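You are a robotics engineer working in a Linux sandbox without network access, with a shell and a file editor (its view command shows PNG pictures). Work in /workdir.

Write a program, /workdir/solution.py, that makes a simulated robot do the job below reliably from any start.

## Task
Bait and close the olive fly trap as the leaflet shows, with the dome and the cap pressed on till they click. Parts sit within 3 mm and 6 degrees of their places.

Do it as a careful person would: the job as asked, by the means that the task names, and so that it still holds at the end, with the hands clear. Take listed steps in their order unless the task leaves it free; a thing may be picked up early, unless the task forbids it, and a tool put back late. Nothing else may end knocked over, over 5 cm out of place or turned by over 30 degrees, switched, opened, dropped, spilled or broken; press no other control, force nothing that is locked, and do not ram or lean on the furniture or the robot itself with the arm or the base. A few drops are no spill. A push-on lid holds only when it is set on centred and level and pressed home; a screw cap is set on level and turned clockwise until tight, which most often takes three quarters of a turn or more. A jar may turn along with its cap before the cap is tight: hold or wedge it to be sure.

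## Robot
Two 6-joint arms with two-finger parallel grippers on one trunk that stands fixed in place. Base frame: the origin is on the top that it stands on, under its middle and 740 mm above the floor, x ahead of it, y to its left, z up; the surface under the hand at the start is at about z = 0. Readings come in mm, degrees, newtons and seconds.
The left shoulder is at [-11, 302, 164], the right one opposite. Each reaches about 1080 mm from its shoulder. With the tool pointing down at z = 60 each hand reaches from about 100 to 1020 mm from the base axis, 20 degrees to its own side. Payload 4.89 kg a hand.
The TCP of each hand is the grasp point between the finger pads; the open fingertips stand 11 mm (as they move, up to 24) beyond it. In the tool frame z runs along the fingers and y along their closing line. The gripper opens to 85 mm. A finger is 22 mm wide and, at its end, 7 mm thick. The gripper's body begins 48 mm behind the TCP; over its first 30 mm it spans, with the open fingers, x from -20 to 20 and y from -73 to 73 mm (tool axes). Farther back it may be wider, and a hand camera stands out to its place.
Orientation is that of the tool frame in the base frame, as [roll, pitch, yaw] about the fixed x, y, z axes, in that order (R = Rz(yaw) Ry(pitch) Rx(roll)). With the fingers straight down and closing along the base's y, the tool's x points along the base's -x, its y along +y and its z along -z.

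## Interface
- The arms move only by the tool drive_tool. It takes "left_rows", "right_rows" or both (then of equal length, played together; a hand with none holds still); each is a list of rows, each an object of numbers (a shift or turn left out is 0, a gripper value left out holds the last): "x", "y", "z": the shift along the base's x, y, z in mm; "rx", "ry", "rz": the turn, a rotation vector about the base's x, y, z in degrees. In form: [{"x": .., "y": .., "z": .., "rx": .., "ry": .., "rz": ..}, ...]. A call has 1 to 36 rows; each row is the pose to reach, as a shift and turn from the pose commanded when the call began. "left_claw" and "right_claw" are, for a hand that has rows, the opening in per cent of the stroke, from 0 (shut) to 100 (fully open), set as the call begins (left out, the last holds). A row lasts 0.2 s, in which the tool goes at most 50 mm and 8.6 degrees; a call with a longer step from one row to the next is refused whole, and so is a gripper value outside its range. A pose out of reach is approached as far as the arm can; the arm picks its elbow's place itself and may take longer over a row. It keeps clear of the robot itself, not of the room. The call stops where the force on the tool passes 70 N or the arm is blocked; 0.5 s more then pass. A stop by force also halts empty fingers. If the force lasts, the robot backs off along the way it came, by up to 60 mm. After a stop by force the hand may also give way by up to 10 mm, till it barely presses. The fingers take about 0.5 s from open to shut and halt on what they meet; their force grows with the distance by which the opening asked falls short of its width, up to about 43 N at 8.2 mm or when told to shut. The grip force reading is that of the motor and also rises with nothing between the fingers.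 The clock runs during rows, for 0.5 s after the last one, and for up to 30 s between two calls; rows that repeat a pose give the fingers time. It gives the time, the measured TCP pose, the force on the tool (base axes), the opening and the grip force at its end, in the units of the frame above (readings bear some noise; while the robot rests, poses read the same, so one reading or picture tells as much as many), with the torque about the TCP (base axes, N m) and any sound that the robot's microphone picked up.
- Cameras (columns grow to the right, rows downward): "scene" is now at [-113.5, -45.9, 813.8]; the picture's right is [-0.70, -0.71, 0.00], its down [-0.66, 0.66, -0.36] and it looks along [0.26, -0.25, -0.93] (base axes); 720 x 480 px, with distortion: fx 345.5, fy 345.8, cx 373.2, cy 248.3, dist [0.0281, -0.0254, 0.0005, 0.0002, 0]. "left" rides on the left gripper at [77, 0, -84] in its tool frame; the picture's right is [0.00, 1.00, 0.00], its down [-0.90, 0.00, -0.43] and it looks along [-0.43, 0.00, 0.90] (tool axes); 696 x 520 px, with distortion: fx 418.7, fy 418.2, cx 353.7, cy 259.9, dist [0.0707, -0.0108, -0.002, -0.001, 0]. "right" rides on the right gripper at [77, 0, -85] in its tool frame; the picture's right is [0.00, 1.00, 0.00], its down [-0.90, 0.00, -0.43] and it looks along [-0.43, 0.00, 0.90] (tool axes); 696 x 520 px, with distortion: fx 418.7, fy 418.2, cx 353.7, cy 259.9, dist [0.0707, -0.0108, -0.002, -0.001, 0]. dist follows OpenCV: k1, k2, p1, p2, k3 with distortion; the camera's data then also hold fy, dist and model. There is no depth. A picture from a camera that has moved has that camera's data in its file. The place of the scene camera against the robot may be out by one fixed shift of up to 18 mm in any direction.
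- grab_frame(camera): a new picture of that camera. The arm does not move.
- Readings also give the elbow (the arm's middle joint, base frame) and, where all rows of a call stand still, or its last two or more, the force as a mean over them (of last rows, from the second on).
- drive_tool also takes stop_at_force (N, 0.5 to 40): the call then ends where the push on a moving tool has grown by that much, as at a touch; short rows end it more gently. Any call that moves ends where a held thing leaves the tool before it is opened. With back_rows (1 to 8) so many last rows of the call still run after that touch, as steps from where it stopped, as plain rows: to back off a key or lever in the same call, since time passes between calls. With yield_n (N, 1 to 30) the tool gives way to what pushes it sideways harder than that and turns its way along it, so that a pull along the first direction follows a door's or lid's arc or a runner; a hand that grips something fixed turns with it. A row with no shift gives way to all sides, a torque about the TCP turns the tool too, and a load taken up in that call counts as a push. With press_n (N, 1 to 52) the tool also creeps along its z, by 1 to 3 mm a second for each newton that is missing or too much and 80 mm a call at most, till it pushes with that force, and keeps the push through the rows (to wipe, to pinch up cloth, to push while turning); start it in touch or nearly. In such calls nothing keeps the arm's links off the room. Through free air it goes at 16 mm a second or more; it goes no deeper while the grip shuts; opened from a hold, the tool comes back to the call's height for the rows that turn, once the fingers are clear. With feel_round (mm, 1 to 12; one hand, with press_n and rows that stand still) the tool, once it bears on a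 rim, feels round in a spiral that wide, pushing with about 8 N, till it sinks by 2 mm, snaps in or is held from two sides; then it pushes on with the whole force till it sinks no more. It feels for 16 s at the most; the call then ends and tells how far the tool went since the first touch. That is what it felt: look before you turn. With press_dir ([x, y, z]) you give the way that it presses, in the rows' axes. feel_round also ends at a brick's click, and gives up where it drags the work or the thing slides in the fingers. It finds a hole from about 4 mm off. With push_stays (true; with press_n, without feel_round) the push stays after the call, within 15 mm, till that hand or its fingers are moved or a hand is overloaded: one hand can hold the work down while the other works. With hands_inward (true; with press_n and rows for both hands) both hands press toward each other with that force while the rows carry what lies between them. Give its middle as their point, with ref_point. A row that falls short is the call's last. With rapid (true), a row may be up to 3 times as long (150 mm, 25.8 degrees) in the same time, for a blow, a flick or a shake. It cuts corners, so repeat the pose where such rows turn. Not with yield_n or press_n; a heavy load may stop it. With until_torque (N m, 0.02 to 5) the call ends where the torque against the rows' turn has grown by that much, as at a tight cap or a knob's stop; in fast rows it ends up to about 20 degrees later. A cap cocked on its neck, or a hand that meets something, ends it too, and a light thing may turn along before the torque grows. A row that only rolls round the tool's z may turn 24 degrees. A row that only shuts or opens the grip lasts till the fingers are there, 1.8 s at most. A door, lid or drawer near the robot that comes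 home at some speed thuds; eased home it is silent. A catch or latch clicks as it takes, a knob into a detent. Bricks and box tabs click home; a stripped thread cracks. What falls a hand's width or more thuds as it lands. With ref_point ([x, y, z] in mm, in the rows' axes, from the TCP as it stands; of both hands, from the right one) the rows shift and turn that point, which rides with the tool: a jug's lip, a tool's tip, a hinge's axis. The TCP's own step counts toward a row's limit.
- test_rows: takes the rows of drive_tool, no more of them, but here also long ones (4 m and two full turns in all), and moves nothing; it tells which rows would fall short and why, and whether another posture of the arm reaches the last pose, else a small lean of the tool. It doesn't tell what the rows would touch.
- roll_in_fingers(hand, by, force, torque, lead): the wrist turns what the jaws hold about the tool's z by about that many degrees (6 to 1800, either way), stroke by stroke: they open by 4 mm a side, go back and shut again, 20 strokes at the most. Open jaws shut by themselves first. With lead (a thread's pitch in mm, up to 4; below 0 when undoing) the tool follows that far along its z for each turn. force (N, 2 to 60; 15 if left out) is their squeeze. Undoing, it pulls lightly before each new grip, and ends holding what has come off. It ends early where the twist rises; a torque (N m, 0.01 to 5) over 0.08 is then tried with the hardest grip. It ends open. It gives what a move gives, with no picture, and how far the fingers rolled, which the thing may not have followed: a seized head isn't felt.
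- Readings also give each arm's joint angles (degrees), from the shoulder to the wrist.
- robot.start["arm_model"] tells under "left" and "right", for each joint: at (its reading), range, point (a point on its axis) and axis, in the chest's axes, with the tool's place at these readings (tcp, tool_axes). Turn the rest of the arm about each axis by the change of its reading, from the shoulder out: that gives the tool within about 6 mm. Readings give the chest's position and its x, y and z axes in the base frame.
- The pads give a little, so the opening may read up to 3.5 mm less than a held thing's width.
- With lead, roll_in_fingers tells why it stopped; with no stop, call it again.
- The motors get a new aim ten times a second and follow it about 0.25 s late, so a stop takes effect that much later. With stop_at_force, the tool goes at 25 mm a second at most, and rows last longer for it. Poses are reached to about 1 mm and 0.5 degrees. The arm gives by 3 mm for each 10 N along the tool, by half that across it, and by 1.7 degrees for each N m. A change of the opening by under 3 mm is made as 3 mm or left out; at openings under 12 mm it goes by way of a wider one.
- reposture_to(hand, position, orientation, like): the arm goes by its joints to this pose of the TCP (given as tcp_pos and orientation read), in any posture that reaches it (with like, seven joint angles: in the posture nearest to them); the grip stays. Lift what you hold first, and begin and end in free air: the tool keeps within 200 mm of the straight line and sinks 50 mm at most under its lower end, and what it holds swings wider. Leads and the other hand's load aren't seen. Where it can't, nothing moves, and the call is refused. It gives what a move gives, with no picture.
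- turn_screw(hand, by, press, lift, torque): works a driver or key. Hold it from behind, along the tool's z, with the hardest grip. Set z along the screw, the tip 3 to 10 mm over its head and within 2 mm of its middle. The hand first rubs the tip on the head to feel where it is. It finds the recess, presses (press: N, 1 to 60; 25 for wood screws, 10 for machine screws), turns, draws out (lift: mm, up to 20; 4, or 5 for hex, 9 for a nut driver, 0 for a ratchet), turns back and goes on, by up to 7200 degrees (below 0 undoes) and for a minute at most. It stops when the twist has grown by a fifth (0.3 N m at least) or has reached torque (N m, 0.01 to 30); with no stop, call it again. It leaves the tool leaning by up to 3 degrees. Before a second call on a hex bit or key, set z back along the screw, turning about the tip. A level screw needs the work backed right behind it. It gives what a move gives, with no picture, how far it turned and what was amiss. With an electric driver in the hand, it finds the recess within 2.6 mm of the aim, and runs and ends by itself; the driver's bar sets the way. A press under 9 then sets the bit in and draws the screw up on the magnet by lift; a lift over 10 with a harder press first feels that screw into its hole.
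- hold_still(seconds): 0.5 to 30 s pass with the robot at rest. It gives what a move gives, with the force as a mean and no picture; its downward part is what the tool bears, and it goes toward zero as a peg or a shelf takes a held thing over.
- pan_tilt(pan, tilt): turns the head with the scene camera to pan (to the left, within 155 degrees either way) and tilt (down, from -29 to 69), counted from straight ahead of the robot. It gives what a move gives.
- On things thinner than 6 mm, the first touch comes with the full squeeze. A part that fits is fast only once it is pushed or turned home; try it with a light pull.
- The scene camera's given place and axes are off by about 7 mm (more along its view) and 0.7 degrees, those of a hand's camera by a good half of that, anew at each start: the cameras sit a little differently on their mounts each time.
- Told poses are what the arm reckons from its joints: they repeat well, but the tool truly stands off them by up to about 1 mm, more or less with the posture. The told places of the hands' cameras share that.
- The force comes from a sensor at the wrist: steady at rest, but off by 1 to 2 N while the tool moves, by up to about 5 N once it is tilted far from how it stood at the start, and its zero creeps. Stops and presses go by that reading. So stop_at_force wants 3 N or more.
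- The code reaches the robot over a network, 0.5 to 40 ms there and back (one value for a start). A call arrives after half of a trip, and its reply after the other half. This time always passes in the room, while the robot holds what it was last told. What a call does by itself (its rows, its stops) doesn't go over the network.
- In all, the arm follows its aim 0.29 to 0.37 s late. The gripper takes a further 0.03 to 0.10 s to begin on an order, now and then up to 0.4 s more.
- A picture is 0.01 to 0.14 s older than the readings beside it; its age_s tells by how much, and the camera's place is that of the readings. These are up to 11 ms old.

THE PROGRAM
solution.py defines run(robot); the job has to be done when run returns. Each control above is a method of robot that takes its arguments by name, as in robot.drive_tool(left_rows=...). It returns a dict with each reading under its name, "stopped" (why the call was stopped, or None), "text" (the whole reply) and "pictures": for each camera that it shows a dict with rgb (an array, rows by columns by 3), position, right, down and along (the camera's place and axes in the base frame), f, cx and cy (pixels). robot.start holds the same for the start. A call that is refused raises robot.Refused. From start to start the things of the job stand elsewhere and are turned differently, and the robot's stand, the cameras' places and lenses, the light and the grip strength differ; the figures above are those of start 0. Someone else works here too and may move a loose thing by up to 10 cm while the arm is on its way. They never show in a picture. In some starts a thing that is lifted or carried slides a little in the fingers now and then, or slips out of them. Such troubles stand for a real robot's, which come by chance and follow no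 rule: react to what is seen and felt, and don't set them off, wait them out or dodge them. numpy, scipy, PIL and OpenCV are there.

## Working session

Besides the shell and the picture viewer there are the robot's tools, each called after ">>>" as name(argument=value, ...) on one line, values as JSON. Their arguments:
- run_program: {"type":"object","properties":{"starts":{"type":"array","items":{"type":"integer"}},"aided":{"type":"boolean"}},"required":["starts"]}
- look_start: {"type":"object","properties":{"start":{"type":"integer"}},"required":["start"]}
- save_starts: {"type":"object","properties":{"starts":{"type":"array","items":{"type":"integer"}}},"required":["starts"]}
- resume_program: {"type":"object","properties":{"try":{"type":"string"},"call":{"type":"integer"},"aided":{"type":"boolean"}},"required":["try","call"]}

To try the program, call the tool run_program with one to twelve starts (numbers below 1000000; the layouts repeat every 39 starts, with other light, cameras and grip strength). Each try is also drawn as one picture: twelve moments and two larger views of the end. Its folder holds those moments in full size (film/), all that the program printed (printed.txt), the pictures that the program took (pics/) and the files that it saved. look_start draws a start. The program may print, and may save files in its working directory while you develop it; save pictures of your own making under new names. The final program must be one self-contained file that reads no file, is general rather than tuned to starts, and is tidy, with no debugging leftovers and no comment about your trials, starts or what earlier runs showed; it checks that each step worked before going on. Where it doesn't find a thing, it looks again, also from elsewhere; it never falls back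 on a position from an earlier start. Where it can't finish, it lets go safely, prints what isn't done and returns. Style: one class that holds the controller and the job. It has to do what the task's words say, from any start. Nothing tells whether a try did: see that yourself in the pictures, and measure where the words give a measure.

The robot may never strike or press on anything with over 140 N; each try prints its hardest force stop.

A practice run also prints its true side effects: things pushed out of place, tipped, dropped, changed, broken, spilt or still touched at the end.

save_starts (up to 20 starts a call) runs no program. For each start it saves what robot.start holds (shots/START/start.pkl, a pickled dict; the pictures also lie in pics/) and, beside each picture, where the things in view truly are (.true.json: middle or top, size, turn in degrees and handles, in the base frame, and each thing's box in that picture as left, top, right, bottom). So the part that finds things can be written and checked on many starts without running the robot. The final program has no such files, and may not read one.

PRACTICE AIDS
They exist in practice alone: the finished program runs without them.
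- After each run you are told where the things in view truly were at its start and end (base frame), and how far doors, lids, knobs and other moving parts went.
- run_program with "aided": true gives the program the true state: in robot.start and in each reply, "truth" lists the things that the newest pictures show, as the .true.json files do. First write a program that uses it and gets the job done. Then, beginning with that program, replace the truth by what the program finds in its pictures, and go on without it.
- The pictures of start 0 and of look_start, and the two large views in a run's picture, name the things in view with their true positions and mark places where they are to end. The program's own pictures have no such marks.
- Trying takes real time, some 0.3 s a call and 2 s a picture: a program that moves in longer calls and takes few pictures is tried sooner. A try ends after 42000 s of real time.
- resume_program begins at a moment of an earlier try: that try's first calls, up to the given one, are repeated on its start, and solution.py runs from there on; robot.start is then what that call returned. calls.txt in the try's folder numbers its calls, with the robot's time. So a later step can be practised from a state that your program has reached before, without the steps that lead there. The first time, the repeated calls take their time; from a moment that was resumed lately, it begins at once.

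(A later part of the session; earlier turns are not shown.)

```bash
cd /workdir; sed -n 1,400p dev/p3_job.py
```

```text
    # ------------------------------------------------------------------ keeping track

    def trap(self):
        """The bowl and what has been stacked on it."""
        kinds = ['bowl'] + [kind for kind in self.done if kind != 'tablet'] if self.bowl else []
        return [part_at(kind, self.bowl.foot + SEATS[kind][0] * UP) for kind in kinds]

    def landmark(self):
        """The part that the trap is found by."""
        return self.trap()[:2][-1]

    def on_trap(self, part, margin=0):
        """Whether a part's middle lies over the bowl, or within a margin of it."""
        return self.bowl and apart(middle(part), self.bowl.foot) < extent('bowl')[0] + margin

    def seats(self, kind):
        """The places that a part of a kind may still go to."""
        if kind == 'tablet':
            return [self.cup_place(self.bowl, cup) for cup in np.delete(self.cups, self.filled)]
        return [self.bowl.foot + SEATS[kind][0] * UP]

    def in_hand(self):
        """The held part in the base frame. The cap is thin, and narrows between the fingers."""
        place, axes = self.measured(self.hand)
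        give = max(1 - self.read('opening') / self.held.width, 0) * (self.held.kind == 'cap')
        return part_at(self.held.kind, place + axes @ self.held.foot, axes @ self.held.axis,
                       np.eye(3) - give * np.outer(axes[:, 1], axes[:, 1]))

    def lacking(self, kind):
        """How many parts of a kind are not accounted for."""
        return STEPS.count(kind) - self.done.count(kind) - sum(p.kind == kind for p in self.loose + [self.held] if p)

    def doubt(self, view, part):
        """How far a view may misplace a part."""
        return 2 + 0.025 * np.linalg.norm(part.foot - view.place)

    def sightings(self, view, kind, floor=0):
        """The parts of a kind that a view shows on the work top, clear of the robot and the leaflet."""
        found = []
        for part in self.spot(view, kind, floor):
            behind = self.leaflet and (part.foot - self.leaflet.foot) @ bearing(self.leaflet.yaw) > 20
            on_robot = self.from_robot(np.r_[part.foot, extent(kind)[0]][None]) < -35
            if part.foot[0] > -130 and not behind and not on_robot:
                part.doubt = self.doubt(view, part) / part.cover.score / part.cover.ground
                found.append(part)
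        return found

    def take_stock(self, view):
        """Bring what is known of the trap and the loose parts up to date with a view."""
        self.blank_leaflet(view)
        mark = self.landmark() if self.bowl else part_at('bowl', 0 * UP)
        for seen in self.sightings(view, mark.kind, mark.foot[2])[:1]:
            shift, cover = apart(seen.foot, mark.foot), self.overlap(view, mark)
            moved = shift > seen.doubt and (shift < 150 or cover and cover.bare > 0.7)
            if not self.bowl or seen.doubt < self.bowl.doubt or moved:
                self.bowl = part_at('bowl', seen.foot * [1, 1, 0])
                self.bowl.doubt = seen.doubt
        known = []
        for part in self.loose:
            cover = self.overlap(view, part)
            if not cover or cover.bare < 0.3 + self.doubt(view, part) / extent(part.kind)[0] / 2:
                part.doubt += 1
                known.append(part)

        def sure(part):
            return (any(part.kind == other.kind and apart(middle(part), middle(other)) < 25 for other in known)
                    or part.cover.score * part.cover.ground > 0.6)

        def distinct(part, other):
            small, large = sorted(extent(p.kind)[0] for p in (part, other))
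            slack = min(0.3 * part.doubt - 4, 8) if part.kind in self.upset else 8
            least = large + (small + slack) * (other.kind == part.kind)
            return COLOURS[other.kind] != COLOURS[part.kind] or apart(middle(part), middle(other)) > least

        seen = [part for kind in sorted(set(STEPS[len(self.done):])) for part in self.sightings(view, kind)
                if not self.on_trap(part, min(part.doubt, 35) * (kind == 'dome'))]
        self.loose = []
        for part in sorted(known + seen, key=lambda p: (not sure(p), p.doubt)):
            if (sure(part) or self.lacking(part.kind) > 0) and all(distinct(part, other) for other in self.loose):
                self.loose.append(part)

    def forget(self, part):
        self.loose = [other for other in self.loose if other is not part]

    def lose(self, kind):
        """Note that a part may lie anywhere and any way up; a tablet may also have fallen into a cup."""
        self.upset.add(kind)
        self.cups_in_doubt = kind == 'tablet'

    def near(self, part):
        """The other parts that may hide some of a part."""
        parts = self.loose + self.trap() + ([self.in_hand()] if self.held else [])
        return [other for other in parts if apart(other.foot, part.foot) < 150
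                and (other.kind != part.kind or np.linalg.norm(middle(other) - middle(part)) > 18)]

    def fit_resting(self, view, part):
        """Fit a part that stands, lies or is propped up."""
        if abs(part.axis[2]) > 0.999:
            return self.refine([view], part, (5, 5, 0, 0, 0), others=self.near(part))
        part = resting(part.kind, middle(part) * [1, 1, 0], tilt_of(part), direction(part.axis))
        side = unit(np.cross(UP, part.axis))
        frame = np.column_stack([UP, side, np.cross(UP, side)])
        lift, tip = (1, 6) if tilt_of(part) < PROPPED else (0.1, 0) if part.kind in RODS else (0.5, 2)
        return self.refine([view], part, (lift, 5, 5, 15, tip), (4, 3, 2, 1), self.near(part), frame)

    def fit_on_trap(self, view, kind):
        """Fit a part that sits in or near its seat, perhaps high or askew."""
        def fit_from(part):
            fit = self.refine([view], part, (2, 2, 2, 3, 3), (3, 2, 1), self.near(part))
            cover = self.overlap(view, fit)
            fit.support *= bool(cover and cover.score > (0.45 if kind in SNAPS else 0.08) and cover.spill < 0.14)
            return fit

        fit = best_fit(fit_from(part_at(kind, seat)) for seat in self.seats(kind))
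        if fit.support < (0.75 if kind == 'dome' else 0.6) and kind != 'tablet':
            seen = self.centre_on(view, part_at(kind, self.seats(kind)[0]))
            places = [seen.foot + lift * UP for lift in ((-33, -18, -3) if kind == 'dome' else (0, 8))]
            guesses = [part for place in places for part in [part_at(kind, place)] + ways_to_lean(kind, place)]
            fit = best_fit([fit] + [fit_from(part) for part in self.likeliest(view, guesses)])
            for tip in (12, 6):
                guesses = [part_at(kind, fit.foot, turn(way, tip) @ fit.axis) for way in bearing(YAWS[::2])]
                fit = best_fit([fit] + [fit_from(part) for part in self.likeliest(view, guesses)])
        return fit

    def find_again(self, view, part):
        """The part nearest to where one was, placed exactly from a hand's view."""
        if self.on_trap(part):
            fit = self.refine([view], part, (3, 3, 1, 3, 3), others=self.near(part))
        else:
            self.take_stock(view)
            near = [other for other in self.loose if other.kind == part.kind and apart(other.foot, part.foot) < 150]
            if not near:
                raise Setback(f'the {part.kind} is no longer there')
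            part = min(near, key=lambda other: apart(middle(other), middle(part)))
            fit = self.fit_resting(view, part)
            fallen, place = part.kind in self.upset, middle(part) * [1, 1, 0]
            if fit.support < (0.85 if fallen else 0.6):
                guesses = self.likeliest(view, ways_to_rest(part.kind, place))
                fit = best_fit([fit] + [self.fit_resting(view, guess) for guess in guesses])
            if fit.support < 0.75 and fallen and part.kind not in RODS:
                fits = [self.fit_resting(view, guess) for guess in self.likeliest(view, ways_to_lean(part.kind, place))]
                fit = best_fit([fit] + [f for f in fits if tilt_of(f) > 4 and f.support > fit.support + 0.1])
        if fit.support < 0.55:
            self.forget(part)
            raise Setback(f'the {part.kind} does not look as it should')
        part.foot, part.axis, part.doubt = fit.foot, fit.axis, 1
        return part

    def find_trap(self, view):
        """Place the trap and its cups exactly from a hand's view; tells whether it was where it was thought to be."""
        mark = self.landmark()
        fit = self.fit_resting(view, mark)
        if fit.support < 0.7:
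            fit = best_fit([fit] + [self.refine([view], seen, (5, 5, 0, 0, 0), (8, 4, 2, 1), self.near(mark))
                                    for seen in self.spot(view, mark.kind, mark.foot[2])[:1]])
        if fit.support < (0.4 if apart(fit.foot, mark.foot) < 2 else 0.55):
            raise Setback('the trap is not to be seen where it was')
        self.bowl.foot, self.bowl.doubt = fit.foot * [1, 1, 0], 1
        if mark.kind == 'bowl' and not (self.held and self.held.kind == 'dome'):
            self.cups = self.cups + wrap(3 * (self.cup_angle(view, self.bowl) - self.cups[0])) / 3
        return apart(fit.foot, mark.foot) < 5

    def fit_held(self, view):
        """Measure how the part sits in the fingers, where it may have slid; tells whether that worked."""
        place, axes = self.measured(self.hand)
        part = self.in_hand()
        pad = place + axes[:, 2] * (fingertip(self.held.width) - 5)

        def fit_from(across, along, tipped):
            tip = turn(axes[:, 1], tipped)
            foot = pad + tip @ (part.foot - pad) + axes @ [across, 0, along]
            return self.refine([view], part_at(part.kind, foot, tip @ part.axis, part.squeeze),
                               (2, 1, 1, 0.5, 3), (3, 2, 1), frame=axes)

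        fit = fit_from(0, 0, 0)
        if fit.support < 0.7:
            fit = max((fit_from(*slide) for slide in product((-5, 0, 5), (-8, -4, 0, 4, 8), (-10, 0, 10))),
                      key=lambda f: f.support - 0.01 * np.linalg.norm(f.foot - part.foot))
        if fit.support > 0.5:
            self.held.foot, self.held.axis = (fit.foot - place) @ axes, fit.axis @ axes
            if part.kind == 'cap':
                self.held.loop = self.loop_angle(view, fit) - tool_pose(place, axes)[5]
        return fit.support > 0.5

    # ------------------------------------------------------------------ looking round

    def look_over(self, pan=0, tilt=62):
        """Take stock with the head's camera, and see where the leaflet stands."""
        self.robot.pan_tilt(pan=pan, tilt=tilt)
        view = self.look('scene')
        if pan == 0:
            leaflet = self.spot_leaflet(view)
            if not self.leaflet or leaflet.score > self.leaflet.score - 0.08 * bool(self.calibrated):
                self.leaflet = leaflet
                self.overview = self.overview if self.calibrated else view
        self.take_stock(view)

    def survey(self, kinds):
        """Rest both arms and look round, from more and more places, until the trap and some kinds are found."""
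        def found():
            return self.bowl and all(self.lacking(kind) <= 0 for kind in kinds)

        hand, self.hand = self.hand, 'left'
        self.make_room(self.rests('left')[:1])
        for self.hand, count in (('left', 1), ('right', 5)):
            for rest in self.rests(self.hand)[:count]:
                if (self.hand == 'left' or not found()) and self.go(rest):
                    self.look_over()
                    self.take_stock(self.look())
        self.hand = hand
        for pan in (-45, 40):
            if not found():
                self.look_over(pan, 69)

    def search(self, kind):
        """Look for a missing part on the trap, and then all round; the hands take turns at that."""
        self.cups_in_doubt = False
        if self.calibrated:
            with suppress(Setback):
                if self.hand not in self.calibrated:
                    self.calibrate(self.landmark())
                self.search_trap(kind)
        if not self.bowl or self.lacking(kind) > 0:
            self.survey([kind])
            self.upset.add(kind)
        if not self.bowl or self.lacking(kind) > 0:
            self.hand = OTHER[self.hand]
            raise Setback(f"the {kind if self.bowl else 'bowl'} is not in sight")

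    def search_trap(self, kind):
        """Count a part that has fallen into its seat, and note or take back one that has fallen beside it."""
        self.travel(self.over(self.bowl.foot, SEATS[kind][0] + extent(kind)[1] + np.array([100, 75, 50])))
        view = self.look()
        if kind != 'dome':
            self.find_trap(view)
        fit = self.fit_on_trap(view, kind)
        if fit.support > 0.55 and self.is_home(fit) and kind not in SNAPS:
            self.count(fit)
        elif kind == 'tablet':
            self.clear_bowl(view)
        elif fit.support > 0.55:
            fit.doubt = 1
            self.loose.append(fit)

    def calibrate(self, part):
        """Work out how the working hand's camera sits, from views of the trap from several sides.

        Where the hand cannot get over the trap, the part that it is to take serves instead.
        """
        top = max(piece.foot[2] + extent(piece.kind)[1] for piece in self.trap())
        by_trap = len(self.over(self.bowl.foot, [top + 40])) > 8
        top = top if by_trap else surface(part, 30)[:, 2].max() + 20
        self.travel(self.over((self.bowl if by_trap else part).foot, top + np.array([140, 100, 60])), 85)
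        views = [self.look()]
        self.take_stock(views[0])
        mark = self.landmark() if by_trap else part
        for _ in range(3):
            poses = self.over(mark.foot, top + np.array([40, 70, 100]))
            used = [direction(view.axes[:, 2]) for view in views[1:]] or [self.aims[self.hand][5] + 90]
            spread = np.minimum(abs(wrap(poses[:, 5:] - used)).min(1), 90)
            self.travel(poses[np.argsort(-spread.round(-1), kind='stable')], 85)
            views.append(self.look())
        fit = mark
        for _ in range(2):
            fit = self.refine(views, fit, (10, 10, 0, 0, 0), (12, 8, 4, 2, 1), self.near(mark),
                              mount_slack=(4, 4, 4, 0.4, 0.4, 0.4))
        if fit.support < 0.65:
            self.mounts[self.hand] = np.zeros(6)
            raise Setback(f'the views of the {mark.kind} do not agree')
        if by_trap:
            self.bowl.foot = fit.foot * [1, 1, 0]
            self.find_trap(views[-1])
        if not self.calibrated:
            error = fit.foot - self.centre_on(self.overview, fit).foot
            if np.linalg.norm(error) < 35:
                self.mounts['scene'][:3] += error
                self.leaflet.foot += error
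        self.calibrated.add(self.hand)

    # ------------------------------------------------------------------ choosing

    def seat_poses(self, hand, grip):
        """The tool poses at which a gripped part is home."""
        places = self.seats(grip.kind)
        if grip.kind != 'tablet':
            yaws = YAWS + self.cups[0] + 90 - grip.loop
            return standing(grip, places[0], yaws[::4] if grip.kind == 'cap' else yaws)
        cups = direction(places - self.bowl.foot)
        headings = self.heading(hand, standing(grip, places, cups))[0]
        return standing(grip, places, headings + np.clip(wrap(cups - headings), -171, 171))

    @contextmanager
    def trying(self, grip, place):
        """Note a setback of the working hand with a grip at a place; finding no way there counts twice."""
        try:
            yield
        except Setback as setback:
            self.tried += [(self.hand, grip.lean, place)] * (1 + isinstance(setback, NoWay))
            raise

    def is_barred(self, hand, grip, place):
        """Whether a hand has had two setbacks with a grip near a place."""
        return sum((arm, lean) == (hand, grip.lean) and apart(spot, place) < 50 for arm, lean, spot in self.tried) > 1

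    def ease(self, hand, grip, poses, target):
        """Merit of the best of some poses for a hand, with the other one away, and that pose."""
        if self.is_barred(hand, grip, target.foot):
            return -1, poses[0]
        merit = self.merit(hand, poses, grip.width + 16, target)
        return merit.max(), poses[merit.argmax()]

    def ease_of_taking(self, hand, part, lean=0):
        grip = grip_on(part.kind, lean)
        return self.ease(hand, grip, taking(grip, part), part)

    def ease_of_setting(self, hand, grip, place):
        """Merit of each pose for setting a part down; one that is left lying has to allow the next grip."""
        grips = [grip]
        if grip.tilt:
            grips.append(grip_on(grip.kind, np.sign(grip.lean) * (grip.tilt - 45), grip.tilt))
        return np.min([self.merit(hand, setting(each, place), each.width + 16) for each in grips], 0)

    def hemmed_in(self, hand):
        """Whether the closed trap will stand in the way of an arm's shoulder."""
        return apart(self.bowl.foot, SHOULDERS[hand]) < 260

    def choose(self, kind):
        """The hand to seat a part of a kind with, the part, and the poses for taking and seating it.

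        There are no poses if the part has to be stood up or brought to that hand first.
        """
        grip, options = grip_on(kind), []
        for hand, part in product(SHOULDERS, (part for part in self.loose if part.kind == kind)):
            seating, home = self.ease(hand, grip, self.seat_poses(hand, grip), self.bowl)
            getting, pose = self.ease_of_taking(hand, part)
            direct = getting > 0 and tilt_of(part) < PROPPED
            worth = min(seating, getting) + 12 * (hand == self.hand) if direct else seating - 100
            worth -= 150 * (kind != 'tablet' and self.hemmed_in(hand))
            if seating > 0:
                options.append((worth, hand, part, np.array([pose, home]) if direct else None))
        if not options:
            self.hindrances += 1
            raise Setback(f'no hand reaches the place of the {kind}')
        return max(options, key=lambda option: option[0])[1:]

    def free_place(self, hand, grip, taker, near):
        """A place on bare wood where a hand can set a part down and the taker can get at it; None if there is none."""
        grid = np.stack(np.meshgrid(np.arange(130, 520, 30.0), np.arange(-330, 340, 30), [0]), -1).reshape(-1, 3)
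        space, options = self.space(grip.kind, grid), []
        for i in np.argsort(0.1 * apart(grid, near) - np.minimum(space, 80)):
            part = part_at(grip.kind, grid[i])
            cover = self.overlap(self.overview, part)
            free = space[i] > 15 and cover and cover.bare > 0.85
            if free and len(options) < 12 and not self.is_barred(hand, grip, grid[i]):
                merit = min(self.ease_of_setting(hand, grip, grid[i]).max(), self.ease_of_taking(taker, part)[0])
                if merit > 0:
                    options.append((merit + 0.2 * min(space[i], 80) - 0.02 * apart(grid[i], near), grid[i]))
        return max(options, key=lambda option: option[0], default=(0, None))[1]

    def strokes(self, part):
        """Ways to slide a part toward open ground, best first: a hand, and its poses at either end.

        The shut fingers draw the open bowl by its wall, and push anything else from behind.
        """
        centre, options = middle(part) * [1, 1, 0], []
        inside = part.kind == 'bowl' and 'dome' not in self.done
        leans = [(0, 0)] + [(30, 0), (-30, 0), (0, 30), (0, -30)] * (not inside)
        for hand, angle in product(SHOULDERS, YAWS[::2]):
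            way = bearing(angle)
            track = centre + way * np.linspace(0, SLIDE, 5)[:, None]
            space, far = self.space(part.kind, track, part), apart(track, OPEN_GROUND)
            gain = far[0] - far[-1]
            worth = gain if part.kind == 'bowl' else min(space[-1], 50) + 0.2 * gain + 15 * abs(part.axis @ way)
            if worth < 5 or space.min() < min(space[0], 6) - 2 or far[-1] > max(far[0], 330):
                continue
            ahead, slack, height = (42, 8, 33) if inside else (min((surface(part, 30) - centre) @ way) - 24, 13, 9)
            starts = np.array([[*centre + way * ahead + height * UP, *lean, angle + yaw]
                               for lean in leans for yaw in YAWS[::6]])
            starts[:, :3] -= fingertip(0) * tool_axes(starts)[..., 2]
            ends = starts + np.r_[way * (SLIDE + slack), 0, 0, 0]
            merit = np.minimum(self.merit(hand, starts, 0, part if inside else None), self.merit(hand, ends, 0, part))
            options += [(worth + 0.5 * merit[i] - 8 * starts[i, 3:5].any(), hand, np.array([starts[i], ends[i]]))
                        for i in np.argsort(-merit)[:3] if merit[i] > 0]
        return [option[1:] for option in sorted(options, key=lambda option: -option[0])]

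    # ------------------------------------------------------------------ handling

    def approach(self, part, grip):
        """Bring the open fingers over a part, looking from high up and from close by.

        Gives the part and the pose to grip it at.
        """
        opening, tilt = grip.width + 16, tilt_of(part)

        def hover():
            tips = self.hand_balls(taking(grip, part)[:1], opening)[0, :4, 2].min() - 6
            return surface(part, 30)[:, 2].max() + 15 + 20 * (part.kind == 'cap') - tips

        poses = self.ranked(taking(grip, part), opening, part)[:3] + RAISED * hover()
        above = self.over(middle(part), [surface(part, 30)[:, 2].max() + 130])[:3]
```

```bash
cd /workdir; ls runs/041_start422/pics | grep png | sed -n 85,125p | tr '\n' ' '; echo; sed -n 340,470p runs/041_start422/calls.txt | cut -c1-150
```

```text
404_scene.png 407_left.png 410_left.png 412_scene.png 414_scene.png 417_left.png 420_left.png 429_left.png 431_scene.png 433_scene.png 436_left.png 439_left.png 441_scene.png 443_scene.png 446_left.png 449_left.png 452_left.png 461_left.png 463_scene.png 465_scene.png 468_left.png 471_left.png 474_left.png 476_scene.png 478_scene.png 481_left.png 484_left.png 487_left.png 490_left.png 493_scene.png 495_scene.png 498_left.png 501_left.png 503_scene.png 505_scene.png 508_left.png 511_left.png 514_left.png 517_left.png 524_left.png 526_scene.png 
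340 417.7 s grab_frame
341 419.1 s pan_tilt
342 419.2 s grab_frame
343 420.9 s pan_tilt
344 420.9 s grab_frame
345 421.7 s test_rows
346 423.8 s drive_tool
347 423.8 s grab_frame
348 431.8 s test_rows
349 433.9 s drive_tool
350 433.9 s grab_frame
351 435.4 s pan_tilt
352 435.4 s grab_frame
353 437.2 s pan_tilt
354 437.2 s grab_frame
355 438.5 s test_rows
356 440.8 s drive_tool
357 440.8 s grab_frame
358 443.6 s test_rows
359 446.5 s drive_tool
360 446.6 s grab_frame
361 454.6 s test_rows
362 457.5 s drive_tool
363 457.5 s grab_frame
364 458.9 s pan_tilt
365 459.0 s grab_frame
366 460.7 s pan_tilt
367 460.7 s grab_frame
368 461.9 s test_rows
369 463.9 s drive_tool
370 463.9 s grab_frame
371 471.6 s test_rows
372 473.6 s drive_tool
373 473.7 s grab_frame
374 475.1 s pan_tilt
375 475.1 s grab_frame
376 476.8 s pan_tilt
377 476.9 s grab_frame
378 478.0 s test_rows
379 480.3 s drive_tool
380 480.3 s grab_frame
381 488.3 s test_rows
382 490.8 s drive_tool
383 490.9 s grab_frame
384 501.0 s drive_tool
385 505.2 s drive_tool
386 506.9 s drive_tool
387 508.6 s drive_tool
388 510.0 s drive_tool
389 510.1 s test_rows
390 512.8 s drive_tool
391 512.8 s grab_frame
392 514.1 s pan_tilt
393 514.2 s grab_frame
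394 515.9 s pan_tilt
395 516.0 s grab_frame
396 517.3 s test_rows
397 519.6 s drive_tool
398 519.6 s grab_frame
399 526.6 s test_rows
400 528.8 s drive_tool
401 528.9 s grab_frame
402 530.3 s pan_tilt
403 530.3 s grab_frame
404 532.0 s pan_tilt
405 532.1 s grab_frame
406 533.2 s test_rows
407 535.3 s drive_tool
408 535.3 s grab_frame
409 537.7 s test_rows
410 539.9 s drive_tool
411 540.0 s grab_frame
412 547.7 s test_rows
413 549.6 s drive_tool
414 549.6 s grab_frame
415 558.6 s drive_tool
416 562.9 s drive_tool
417 564.6 s drive_tool
418 566.2 s drive_tool
419 567.7 s drive_tool
420 567.8 s test_rows
421 570.4 s drive_tool
422 570.4 s grab_frame
423 572.1 s pan_tilt
424 572.1 s grab_frame
425 573.8 s pan_tilt
426 573.9 s grab_frame
427 575.2 s test_rows
428 577.3 s drive_tool
429 577.3 s grab_frame
430 579.9 s test_rows
431 583.6 s drive_tool
432 583.6 s grab_frame
433 591.1 s test_rows
434 593.5 s drive_tool
435 593.6 s grab_frame
436 594.9 s pan_tilt
437 595.0 s grab_frame
438 596.5 s pan_tilt
439 596.6 s grab_frame
440 597.9 s test_rows
441 599.9 s drive_tool
442 600.0 s grab_frame
443 602.7 s test_rows
444 605.5 s drive_tool
445 605.6 s grab_frame
446 614.1 s test_rows
447 616.2 s drive_tool
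448 616.2 s grab_frame
449 624.3 s test_rows
450 627.8 s drive_tool
451 627.8 s grab_frame
452 629.3 s pan_tilt
453 629.3 s grab_frame
454 631.0 s pan_tilt
455 631.0 s grab_frame
456 632.2 s test_rows
457 634.4 s drive_tool
458 634.5 s grab_frame
459 642.4 s test_rows
460 644.6 s drive_tool
461 644.7 s grab_frame
462 646.1 s pan_tilt
463 646.2 s grab_frame
464 647.9 s pan_tilt
465 648.0 s grab_frame
466 649.2 s test_rows
467 651.4 s drive_tool
468 651.5 s grab_frame
469 654.1 s test_rows
470 656.6 s drive_tool
```

```bash
cd /workdir; sed -n 400,720p dev/p3_job.py; cat dev/p4_run.py
```

```text
        above = self.over(middle(part), [surface(part, 30)[:, 2].max() + 130])[:3]
        back = np.c_[poses[:, :3] - 90 * tool_axes(poses)[..., 2], poses[:, 3:]]
        high = np.r_[above, back] if grip.lean else np.r_[back, above]
        self.travel(np.r_[high, poses[:2] + RAISED * 30], opening)
        for close_by in (False, True, True, True):
            aimed = self.aims[self.hand] - RAISED * hover()
            view = self.look()
            part = self.find_again(view, part)
            if abs(tilt_of(part) - tilt) > 15:
                raise Setback(f'the {part.kind} does not rest as it seemed to')
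            poses = taking(grip, part) if tilt_of(part) > 1 else standing(grip, part.foot, [aimed[5]])
            off = np.linalg.norm(np.c_[poses[:, :2] - aimed[:2], wrap(poses[:, 5] - aimed[5]) / 2], axis=1)
            if close_by and off.min() < 6:
                if part.kind == 'cap':
                    grip.loop = self.loop_angle(view, part) - aimed[5]
                return part, poses[off.argmin()]
            self.travel(self.ranked(taking(grip, part), opening, part) + RAISED * hover(), depth=hover())
        raise Setback(f'the {part.kind} does not stay in one place')

    def close_on(self, grip, widths, height):
        """Shut the fingers on a part that is to lie between two widths, and rise."""
        opening = self.read('opening')
        self.set_fingers(grip.width - 12)
        if not widths[0] < self.read('opening') < widths[1]:
            self.set_fingers(opening)
            self.rise(height + 20)
            raise Setback(f'the fingers did not close on the {grip.kind}')
        self.held = grip
        self.rise(height)

    def pick(self, part, grip):
        """Take a part and lift it."""
        with self.trying(grip, part.foot):
            part, goal = self.approach(part, grip)
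        above = np.r_[goal[:2], self.aims[self.hand][2], goal[3:]]
        self.move(above)
        self.forget(part)
        if not self.drive(np.r_[self.line(above, goal, 4), [goal]], stop_at_force=6):
            self.move(above, 20)
            raise Setback(f'the fingers met something on their way to the {part.kind}')
        self.close_on(grip, (grip.width - 8, grip.width + 3), 30 if self.on_trap(part) else 15)

    def clear_bowl(self, view):
        """Lift a tablet that lies loose in the bowl, with the fingers reaching down between its wall and its cone."""
        taken = [self.cup_place(self.bowl, cup) for cup in self.cups[self.filled]]
        strays = [middle(part) for part in self.spot(view, 'tablet', SEATS['tablet'][0])
                  if self.on_trap(part) and all(apart(middle(part), cup) > 12 for cup in taken)]
        for stray in strays[:1]:
            angle = direction(stray - self.bowl.foot)
            on_cup = any(apart(stray, seat) < 18 for seat in self.seats('tablet'))
            place = self.bowl.foot + 38 * bearing(angle) + (fingertip(33) + (14 if on_cup else 7)) * UP
            poses = np.array([[*place, 0, 0, angle + yaw] for yaw in (0, 180, 8, -8, 172, 188)])
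            goal = self.travel(self.ranked(poses, 33, self.bowl) + RAISED * 58, 33, depth=58) - RAISED * 58
            if not self.find_trap(self.look()):
                raise Setback('the bowl has been moved')
            self.move(goal + RAISED * 45, 10)
            self.lower(goal, 45, 0)
            grip = grip_on('tablet')
            grip.sound = False
            self.close_on(grip, (15, 31), 50)

    def shove(self, part):
        """Slide a part out of a place where the hands cannot deal with it."""
        self.tried, self.hindrances = [], 0
        for self.hand, stroke in self.strokes(part)[:12]:
            with suppress(NoWay):
                self.make_room(stroke)
                self.travel(stroke[:1] + RAISED * 100, 60, depth=100)
                break
        else:
            self.forget(part)
            self.hindrances = 2 * (part is not self.bowl and self.on_trap(part, 70))
            raise Setback(f'no hand can get at the {part.kind}')
        before, part.doubt = middle(part), 60
        self.take_stock(self.look())
        part = min(self.loose + [self.bowl], key=lambda other: apart(middle(other), before))
        if apart(middle(part), before) > 15:
            raise Setback('the part to be slid is not where it seemed to be')
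        start, end = stroke + np.r_[(middle(part) - before)[:2], 0, 0, 0, 0]
        self.follow(self.line(self.aims[self.hand], start + RAISED * 75), 0)
        slid = all(self.drive(self.line(self.aims[self.hand], goal, 4), stop_at_force=8) for goal in (start, end))
        if slid:
            part.foot = part.foot + SLIDE * unit(end[:3] - start[:3])
            self.move(end + (start - end) / 10)
        part.doubt = 60
        self.rise(100)
        self.set_fingers(60)
        self.take_stock(self.look())
        if not slid:
            raise Setback(f'the {part.kind} does not slide')

    def lower(self, goal, guided=0, past=3):
        """Sink in small steps to a pose, or a little past it, until something bears; gives the height left.

        Below some height the part is guided, and the steps may be longer.
        """
        self.unloaded = self.read('ft_force')[2]
        height = self.aims[self.hand][2] - goal[2]
        while height > -past:
            height -= 5 if 7 < height < guided else 2
            if not self.drive(np.array([goal + RAISED * height])) or self.push() > (2.5 if height < 3 else 4.5):
                break
        return self.read('tcp_pos')[2] - goal[2]

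    def push(self):
        """How hard the tool presses down."""
        return self.read('ft_force')[2] - self.unloaded

    def press(self):
        """Push down, harder and harder, until a click is heard; tells whether one was."""
        for _ in range(20):
            if self.clicked or self.push() > 55:
                break
            self.drive(np.array([self.aims[self.hand] - RAISED * 1.5]), loaded=True)
        return self.clicked

    def release(self, spare, height):
        """Take the load off, open the fingers by some mm and rise."""
        self.drive(np.array([self.aims[self.hand] + RAISED * max(0.3 * self.push() - 0.3, 0)] * 2), loaded=True)
        width, self.held = max(self.held.width, self.read('opening')), None
        self.set_fingers(width + spare)
        self.rise(height)

    def set_down(self, taker):
        """Set the held part on the work top, where the taker can get at it."""
        grip = self.held
        place = self.free_place(self.hand, grip, taker, self.aims[self.hand])
        if place is None:
            raise Setback(f'there is no free place for the {grip.kind}')
        merit = self.ease_of_setting(self.hand, grip, place)
        poses = self.ranked(setting(grip, place)[merit > 0.3 * merit.max()], grip.width + 16)
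        with self.trying(grip, place):
            yaw = self.travel(poses + RAISED * 60, depth=60)[5]
        sure = self.fit_held(self.look())
        goal = setting(grip, place, [yaw])[0]
        self.move(goal + RAISED * (6 if sure else 14), 10)
        if self.lower(goal, past=12) > 12:
            self.rise(40)
            raise Setback('something lies where the part was to be set down')
        part = resting(grip.kind, place, grip.tilt, yaw + 180 * (grip.lean > 0))
        part.doubt = 10
        self.loose.append(part)
        if grip.tilt:
            self.tried.append((self.hand, grip.lean, place))
        self.release(16, 70)

    def bring(self, part, taker):
        """Move a part, with whichever hand can get at it, to where the taker can.

        A fallen part is stood up as far as one grip allows; one that no hand can grip is slid instead.
        """
        tilt, options = tilt_of(part), []
        leans = (0, 15, 30, 45) if tilt < PROPPED else (35, 45, 55, 90, 110, 130, 165)
        for hand, lean in product(SHOULDERS, {sign * lean for lean in leans for sign in (1, -1)}):
            merit, pose = self.ease_of_taking(hand, part, lean)
            for end in (0,) + FALLS[part.kind]:
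                grip = grip_on(part.kind, lean, end)
                grip.sound = False
                balls = self.hand_balls(setting(grip, OPEN_GROUND, [0]), grip.width + 16)[0]
                if merit > 0 and end < tilt + 5 and min(balls[:, 2] - balls[:, 3]) > 0:
                    strain = abs(pose[4]) + abs(abs(lean) - end)
                    options.append((merit - 0.15 * strain - 0.5 * end + 5 * (hand == self.hand), hand, grip, pose))
        for _, hand, grip, pose in sorted(options, key=lambda option: -option[0])[:8]:
            if self.free_place(hand, grip, taker, part.foot) is not None:
                self.hand = hand
                self.make_room(pose[None])
                if hand not in self.calibrated:
                    return self.calibrate(part)
                self.pick(part, grip)
                return self.set_down(taker)
        if part.kind in self.upset and part.doubt > 5 and self.hand in self.calibrated:
            with suppress(NoWay):
                self.travel(self.over(middle(part), extent(part.kind)[1] + np.array([130, 100, 170])), 60)
                return self.find_again(self.look(), part)
        return self.shove(part)

    def fetch(self, kind):
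        """Take a part of a kind with a hand that can seat it, or do what that needs first."""
        hand, part, poses = self.choose(kind)
        if poses is None:
            return self.bring(part, hand)
        if kind == 'dome' and any(self.hemmed_in(arm) for arm in SHOULDERS):
            for other in self.loose:
                if self.ease_of_taking(hand, other)[0] < 0:
                    return self.bring(other, hand)
        self.hand = hand
        self.make_room(poses)
        if hand in self.calibrated:
            return self.pick(part, grip_on(kind))
        try:
            return self.calibrate(part)
        except NoWay:
            self.hindrances += 1
            raise

    def line_up(self):
        """Bring the held part over its seat by looking at both; gives the tool pose at which it is home."""
        kind = self.held.kind
        opening = self.held.width + 16
        entry = SEATS[kind][1] - SEATS[kind][0]
        lifts = {'tablet': [65, entry + 8], 'dome': [30]}.get(kind, [entry + 15])
        for _ in range(6):
            stands = self.ranked(self.seat_poses(self.hand, self.held), opening, self.bowl) + RAISED * lifts[0]
            if kind == 'dome':
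                stands[:, :3] -= 130 * bearing(stands[:, 5])
                clear = np.min(self.room(self.hand, stands, opening, self.held, alone=True), 0)
                stands = stands[np.argsort(clear < 15, kind='stable')]
            yaw = self.travel(stands, depth=lifts[0] * (kind != 'dome'))[5]
            view = self.look()
            if not self.fit_held(view):
                self.held.sound = False
                raise Setback(f'the {kind} does not sit in the fingers as it should')
            stayed = self.find_trap(view)
            place = min(self.seats(kind), key=lambda seat: apart(seat, self.in_hand().foot))
            if stayed and (kind == 'dome' or apart(place, self.in_hand().foot) < 12):
                lifts = lifts[1:]
            if not lifts:
                if kind == 'cap':
                    yaw += wrap(6 * (self.cups[0] + 90 - self.held.loop - yaw)) / 6
                home = standing(self.held, place, [yaw])[0]
                if kind == 'dome':
                    self.travel([home + RAISED * 30], depth=30)
                self.move(home + RAISED * (entry + 6), 5)
                return home
        raise Setback('the trap does not stay in one place')

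    def is_home(self, part):
        """Whether a part sits in its seat as closely as the job asks."""
        return tilt_of(part) < 6 and any(np.linalg.norm(part.foot - seat) < 3 for seat in self.seats(part.kind))

    def count(self, part):
        """Note that a part is in its place."""
        if part.kind == 'tablet':
            self.filled.append(abs(wrap(self.cups - direction(part.foot - self.bowl.foot))).argmin())
        self.done.append(part.kind)
        self.tried, self.bumps, self.hindrances = [], [], 0

    def seat(self):
        """Put the held part in its place, press it home if it snaps on, and check it."""
        kind = self.held.kind
        try:
            home = self.line_up()
        except NoWay:
            self.held.sound = False
            self.hindrances += 1
            raise
        self.clicked = False
        entry = SEATS[kind][1] - SEATS[kind][0]
        left = self.lower(home, entry - 6)
        if not (-3 < left < 3.5 and (kind not in SNAPS or self.press())):
            self.held.sound = False
            self.move(home + RAISED * (entry + 12), 5)
            raise Setback(f'the {kind} did not go home')
        part = self.in_hand()
        self.release(4.6 if kind == 'tablet' else 14, 50)
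        if kind not in SNAPS:
            view = self.look()
            self.find_trap(view)
            part = self.fit_on_trap(view, kind)
            if part.support < 0.45 or not self.is_home(part):
                self.lose(kind)
                raise Setback(f'the {kind} does not sit right')
        self.count(part)

    # ------------------------------------------------------------------ the job

    def advance(self, kind):
        """Do the next thing that brings a part of a kind nearer to its place."""
        if self.held:
            return self.seat() if self.held.sound else self.set_down(self.hand)
        if not self.bowl or self.cups_in_doubt or all(part.kind != kind for part in self.loose):
            return self.search(kind)
        self.look_over()
        if self.hindrances > 1:
            return self.shove(self.bowl)
        return self.fetch(kind) if any(part.kind == kind for part in self.loose) else None

    def stand_back(self):
        """Raise the working hand and look again."""
        with suppress(*self.troubles):
            self.travel(np.r_[self.over(self.aims[self.hand], (300, 250))[:4], self.rests(self.hand)])
            self.take_stock(self.look())
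        self.look_over()

    def run(self):
        """Do the steps in the leaflet's order, getting over setbacks, and end with the hands clear."""
        for self.hand in SHOULDERS:
            aim = self.aims[self.hand]
            self.drive(self.line(aim, aim + RAISED * max(450 - aim[2], 0)))
        self.look_over()
        with suppress(*self.troubles):
            self.survey(STEPS)
        setbacks = 0
        for _ in range(120):
            if len(self.done) == len(STEPS) or setbacks > 24:
                break
            try:
                self.advance(STEPS[len(self.done)])
            except self.troubles as setback:
                print(f'Setback: {setback}.')
                setbacks += 1
                self.stand_back()
        for _ in range(3):
            with suppress(*self.troubles):
                if self.held:
                    self.set_down(self.hand)
        with suppress(*self.troubles):
            self.travel(self.rests(self.hand))
        undone = STEPS[len(self.done):]
        print(f"Not done: {', '.join(undone)}." if undone else 'The trap is baited and closed.')


def run(robot):
    TrapJob(robot).run()
```

```bash
cd /workdir; cat dev/dbg.py; echo ------; cat dev/off.py; echo -----; cat dev/ed.py; ls dev; ls runs/041_start422/pics | grep png | sed -n 66,86p | tr '\n' ' '; sed -n 290,340p runs/041_start422/calls.txt | tr '\n' ';'
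```

```text
import pickle, traceback, time
np.set_printoptions(precision=1, suppress=True, linewidth=200)
KIND={'fly trap bowl':'bowl','bait tablet':'tablet','lure basket':'basket','scent lure':'lure','clear trap dome':'dome','hanger cap':'cap'}
class Tap:
    def __init__(s,robot,job): s._r=robot; s._j=job; s.start=robot.start; s.Refused=robot.Refused
    def __getattr__(s,name):
        f=getattr(s._r,name)
        def call(**kw):
            r=f(**kw); j=s._j; j.calls+=1
            if name=='grab_frame': j.last_pic=r
            elif name=='drive_tool':
                h='left' if 'left_rows' in kw else 'right'
                j.say(f"  #{j.calls} t{r['time']} {h[0]} n{len(kw[h+'_rows'])}",r[h+'_tcp_pos'],r[h+'_orientation'],'F',r[h+'_ft_force'],'o',r[h+'_opening'],r[h+'_finger_force'],r.get('heard') or '',(r['stopped'] or '')[:150])
                j.fmax=max(j.fmax,np.linalg.norm(r[h+'_ft_force']))
            elif name=='test_rows' and 'fall short' in r['text']: j.say('  VETO',r['text'][-260:])
            return r
        return call
INJECT=[]
RESUME=None
class Dbg(TrapJob):
    def follow(s,poses,opening=None):
        if s.held and s.held.sound and len(poses)>4 and s.inject and s.inject[0][0]==s.held.kind and s.aims[s.hand][2]<150:
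            kind,where=s.inject.pop(0); k=min(int(s.rng.integers(3,7)),len(poses)-2) if where=='early' else max(len(poses)-int(s.rng.integers(1,5)),2)
            s.drive(poses[:k]); w=s.held.width; s.held=None
            s.drive(poses[k:k+3],w+20); s.say('INJECTED DROP',kind,where,k,len(poses)); s.lose(kind); raise Setback(f'INJECTED {kind} {where}')
        super().follow(poses,opening)
    def __init__(s,robot):
        s.calls=0; s.out=open('dbg.txt','w'); s.log=[]; s.fmax=0; s.quiet=False; s.inject=list(INJECT); s.rng=np.random.default_rng()
        super().__init__(Tap(robot,s))
    def say(s,*a): print(*a,file=s.out,flush=True)
    def look(s,camera=None):
        v=super().look(camera); p=dict(s.last_pic['pictures'][v.camera]); p['rgb']=cv2.imencode('.png',np.ascontiguousarray(p['rgb']))[1]
        s.log.append(dict(tag=f'#{s.calls}',cam=v.camera,pic=p,state={k:x for k,x in s.reading.items() if k not in('pictures','arm_model')},truth=s.last_pic.get('truth'),
            job={k:pickle.loads(pickle.dumps(getattr(s,k))) for k in ('upset','mounts','hand','loose','bowl','cups','filled','done','held','leaflet','wood')}))
        s.say(f'LOOK {len(s.log)-1} {v.camera} #{s.calls}',' '.join(f"{KIND[t['name']]}{t['centre']}".replace('.0','').replace(' ','') for t in s.last_pic.get('truth') or [] if t['name'] in KIND))
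        return v
    def refine(s,views,part,*a,**k):
        f=super().refine(views,part,*a,**k)
        if s.quiet: return f
        s.say('   fit',part.kind,f.foot,'d',f.foot-part.foot,'tilt',slant(f.axis)[:2],f'sup {f.support:.2f} n{f.borne_out}')
        return f
    def take_stock(s,v):
        super().take_stock(v); s.say('   stock',' '.join(f'{p.kind}({p.foot[0]:.0f},{p.foot[1]:.0f})~{p.doubt:.0f}' for p in [s.bowl]+s.loose if p))
def _wrap(name):
    def f(s,*a,**k):
        s.say(name.upper(),s.hand,*[getattr(x,'kind',x if isinstance(x,str) else '') for x in a],f'#{s.calls}')
        s.quiet=name=='fit_held'
        try: r=getattr(TrapJob,name)(s,*a,**k)
        except Setback as e: s.say(' !!',name,e); raise
        s.quiet=False
        if name=='calibrate': s.say('   mount',np.round(s.mounts[s.hand],2).tolist(),'scene',s.mounts['scene'][:3],'leaflet',s.leaflet)
        if name=='fit_held': s.say('   held',r,s.held.kind,s.held.foot,slant(DOWN@s.held.axis)[:2],'mid',middle(s.in_hand()))
        if name in('lower','press'): s.say('   ->',name,r,'push',round(s.push(),1))
        return r
    setattr(Dbg,name,f)
for _n in ('survey','calibrate','pick','seat','bring','set_down','fit_held','lower','press','make_room','advance','search','search_trap','clear_bowl','stand_back','shove'): _wrap(_n)
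def run(robot):
    j=Dbg(robot); t=time.time()
    if RESUME:
        L=pickle.load(open(f'/workdir/runs/{RESUME[0]}/log.pkl','rb'))
        p=dict(L[0]['pic']); p['rgb']=cv2.imdecode(p['rgb'],1); j.overview=j.make_view('scene',p)
        for k,x in L[RESUME[1]]['job'].items(): setattr(j,k,x)
        j.calibrated={h for h in SHOULDERS if j.mounts[h].any()}; j.cups_in_doubt=len(j.done)<3
        hand=j.hand; real=j.survey
        def skip(kinds): j.survey=real; j.hand=hand
        j.survey=skip
    try: j.run()
    except Exception: traceback.print_exc(limit=-4); j.say(traceback.format_exc())
    print('calls',j.calls,'pics',len(j.log),'real',round(time.time()-t),'fmax',round(j.fmax))
    pickle.dump(j.log,open('log.pkl','wb'))
------
import sys,pickle,time,copy
src=''.join(open(f'/workdir/dev/{f}.py').read() for f in ('p0_head','p1_move','p2_see','p3_job'))
exec(compile(src,'sol','exec'))
np.set_printoptions(precision=2,suppress=True,linewidth=200)
KIND={'fly trap bowl':'bowl','bait tablet':'tablet','lure basket':'basket','scent lure':'lure','clear trap dome':'dome','hanger cap':'cap'}
def log(run):
    import glob
    return pickle.load(open(glob.glob(f'/workdir/runs/{run}*/log.pkl' if 'start' not in run else f'/workdir/runs/{run}/log.pkl')[0],'rb'))
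def load(l,J=None):
    if J is None:
        J=TrapJob(SimpleNamespace(start=l["state"],Refused=Setback))
        for k,v in copy.deepcopy(l['job']).items(): setattr(J,k,v)
    J.reading=l['state']; p=dict(l['pic']); p['rgb']=cv2.imdecode(p['rgb'],1)
    v=J.make_view(l['cam'],p); v.rgb=p['rgb']; v.truth=[(KIND[t['name']],np.array(t['centre'])) for t in l['truth'] or [] if t['name'] in KIND]
    return J,v
def overlay(J,v,parts,size=480,others=()):
    pts=np.concatenate([J.silhouette(v,p) for p in parts]); c=(pts.min(0)+pts.max(0))/2; h=(pts.max(0)-pts.min(0)).max()/2+10; s=size/2/h
    M=np.array([[s,0,size/2-s*c[0]],[0,s,size/2-s*c[1]]]); im=cv2.warpAffine(np.ascontiguousarray(v.rgb[:,:,::-1]),M,(size,size),flags=cv2.INTER_CUBIC)
    im=(255*(im/255.)**.7).astype(np.uint8)
    for p in parts:
        t=J.trace(v,p,1,[o for o in others if o is not p]); uv=J.project(v,p.foot+t.local@upright_to(p.axis).T)
        for q,m,w in zip(uv,((uv-t.pixels)*t.normals).sum(1),t.weight):
            cv2.circle(im,tuple(((q-c)*s+size/2).round().astype(int)),1,(255,0,0) if abs(m)<1.2 and w>.2 else (255,0,255),-1)
    return im
def sheet(ims,cols):
    while len(ims)%cols: ims.append(ims[0]*0)
    cv2.imwrite('/workdir/dev/sheet.jpg',np.vstack([np.hstack(ims[i:i+cols]) for i in range(0,len(ims),cols)]),[1,90])
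if __name__=='__main__':
    # off.py cols scale run:i,j run:k ...
    ims=[]; sc=float(sys.argv[2])
    for a in sys.argv[3:]:
        r,idx=a.split(':'); L=log(r)
        for i in map(int,idx.split(',')):
            im=cv2.resize(np.ascontiguousarray(cv2.imdecode(L[i]['pic']['rgb'],1)[:,:,::-1]),(int(696*sc),int(520*sc)),interpolation=cv2.INTER_AREA)
            cv2.putText(im,f'{r[-7:]}:{i}',(5,16),0,.5,(255,0,255),2); ims.append(im)
    sheet(ims,int(sys.argv[1]))
-----
def sub(f,a,b,n=1):
    f='/workdir/dev/'+{'0':'p0_head.py','1':'p1_move.py','2':'p2_see.py','3':'p3_job.py'}.get(str(f),str(f))
    s=open(f).read(); assert s.count(a)>=1,('missing',a); assert n is None or s.count(a)==n,('count',s.count(a),a); open(f,'w').write(s.replace(a,b))
def method(f,name,text):
    import re
    f='/workdir/dev/'+{'0':'p0_head.py','1':'p1_move.py','2':'p2_see.py','3':'p3_job.py'}[str(f)]
    s=open(f).read(); m=re.search(r'^    def '+name+r'\(.*?(?=^    def |^    @|^    # ---|\Z)',s,re.S|re.M); assert m,name
    open(f,'w').write(s[:m.start()]+(text.strip('\n')+'\n\n' if text else '')+s[m.end():])
a.txt
a4.py
b.txt
base.py
build.sh
c1.py
c2.py
cam.py
capturn.py
crop.py
ctx.sh
data.py
dbg.py
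e1.py
e10.py
e11.py
e12.py
e13.py
e14.py
e15.py
e16.py
e17.py
e18.py
e19.py
e2.py
e20.py
e21.py
e22.py
e23.py
e24.py
e25.py
e26.py
e27.py
e28.py
e29.py
e3.py
e30.py
e4.py
e5.py
e6.py
e7.py
e8.py
e9.py
ed.py
ev.sh
final_a.py
final_b.py
good_024_dbg.py
h2.py
hough.py
inj.sh
kin.py
l0.txt
l1.txt
lay.pkl
layouts.png
loopchk.py
loopset.pkl
loopset.py
loopshow.py
looptry.py
looptry2.py
m0.jpg
m12.jpg
m18.jpg
m24.jpg
m30.jpg
m36.jpg
m6.jpg
mont.py
off.py
p0_head.py
p1_move.py
p2_see.py
p3_job.py
p4_run.py
par.sh
plan_test.py
plot.py
pr.py
probe.py
res.sh
s1.jpg
s1.txt
s2.jpg
s2.txt
sheet.jpg
sheet.py
sim.py
sim_why.py
simlog.txt
stockchk.py
t.py
t1.py
t10.py
t11.py
t12.py
t13.py
t14.py
t15.py
t2.py
t3.py
t4.py
t5.py
t6.py
t7.py
t8.py
t9.py
tab.py
tab.txt
vis.py
why.py
why2.py
355_scene.png 357_scene.png 360_left.png 363_left.png 365_scene.png 367_scene.png 370_left.png 373_left.png 376_left.png 379_scene.png 381_scene.png 384_left.png 387_left.png 389_scene.png 391_scene.png 394_left.png 397_left.png 400_left.png 402_scene.png 404_scene.png 407_left.png 290 347.7 s grab_frame;291 348.9 s pan_tilt;292 348.9 s grab_frame;293 349.4 s test_rows;294 352.3 s drive_tool;295 352.3 s grab_frame;296 352.5 s test_rows;297 354.6 s drive_tool;298 354.6 s grab_frame;299 356.0 s drive_tool;300 359.9 s drive_tool;301 361.5 s drive_tool;302 362.8 s drive_tool;303 362.9 s test_rows;304 365.1 s drive_tool;305 365.1 s test_rows;306 367.2 s drive_tool;307 367.2 s grab_frame;308 368.4 s pan_tilt;309 368.5 s grab_frame;310 370.1 s pan_tilt;311 370.1 s grab_frame;312 371.3 s test_rows;313 373.8 s drive_tool;314 373.8 s grab_frame;315 381.1 s test_rows;316 383.2 s drive_tool;317 383.2 s grab_frame;318 384.5 s pan_tilt;319 384.6 s grab_frame;320 386.3 s pan_tilt;321 386.3 s grab_frame;322 387.1 s test_rows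;323 389.6 s drive_tool;324 389.6 s grab_frame;325 392.6 s test_rows;326 394.7 s drive_tool;327 394.7 s grab_frame;328 396.2 s pan_tilt;329 396.3 s grab_frame;330 397.9 s pan_tilt;331 397.9 s grab_frame;332 399.3 s test_rows;333 401.3 s drive_tool;334 401.4 s grab_frame;335 404.0 s test_rows;336 407.9 s drive_tool;337 407.9 s grab_frame;338 415.2 s test_rows;339 417.7 s drive_tool;340 417.7 s grab_frame;
```

```bash
cd /workdir; python3 - <<'E'
from PIL import Image, ImageDraw
import glob
fs=[f for f in sorted(glob.glob('runs/041_start422/pics/*.png')) if 'scene' not in f]
fs=[f for f in fs if 365<int(f.split('/')[-1][:3])<465]
print(fs)
fs=fs[:12]
W=Image.new('RGB',(4*464,3*346))
for i,f in enumerate(fs):
    im=Image.open(f).convert('RGB').resize((464,346)); ImageDraw.Draw(im).text((5,5),f.split('/')[-1],fill=(0,255,255))
    W.paste(im,(i%4*464,i//4*346))
W.save('/tmp/m422.png')
E
```

```text
['runs/041_start422/pics/370_left.png', 'runs/041_start422/pics/373_left.png', 'runs/041_start422/pics/376_left.png', 'runs/041_start422/pics/384_left.png', 'runs/041_start422/pics/387_left.png', 'runs/041_start422/pics/394_left.png', 'runs/041_start422/pics/397_left.png', 'runs/041_start422/pics/400_left.png', 'runs/041_start422/pics/407_left.png', 'runs/041_start422/pics/410_left.png', 'runs/041_start422/pics/417_left.png', 'runs/041_start422/pics/420_left.png', 'runs/041_start422/pics/429_left.png', 'runs/041_start422/pics/436_left.png', 'runs/041_start422/pics/439_left.png', 'runs/041_start422/pics/446_left.png', 'runs/041_start422/pics/449_left.png', 'runs/041_start422/pics/452_left.png', 'runs/041_start422/pics/461_left.png']
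```

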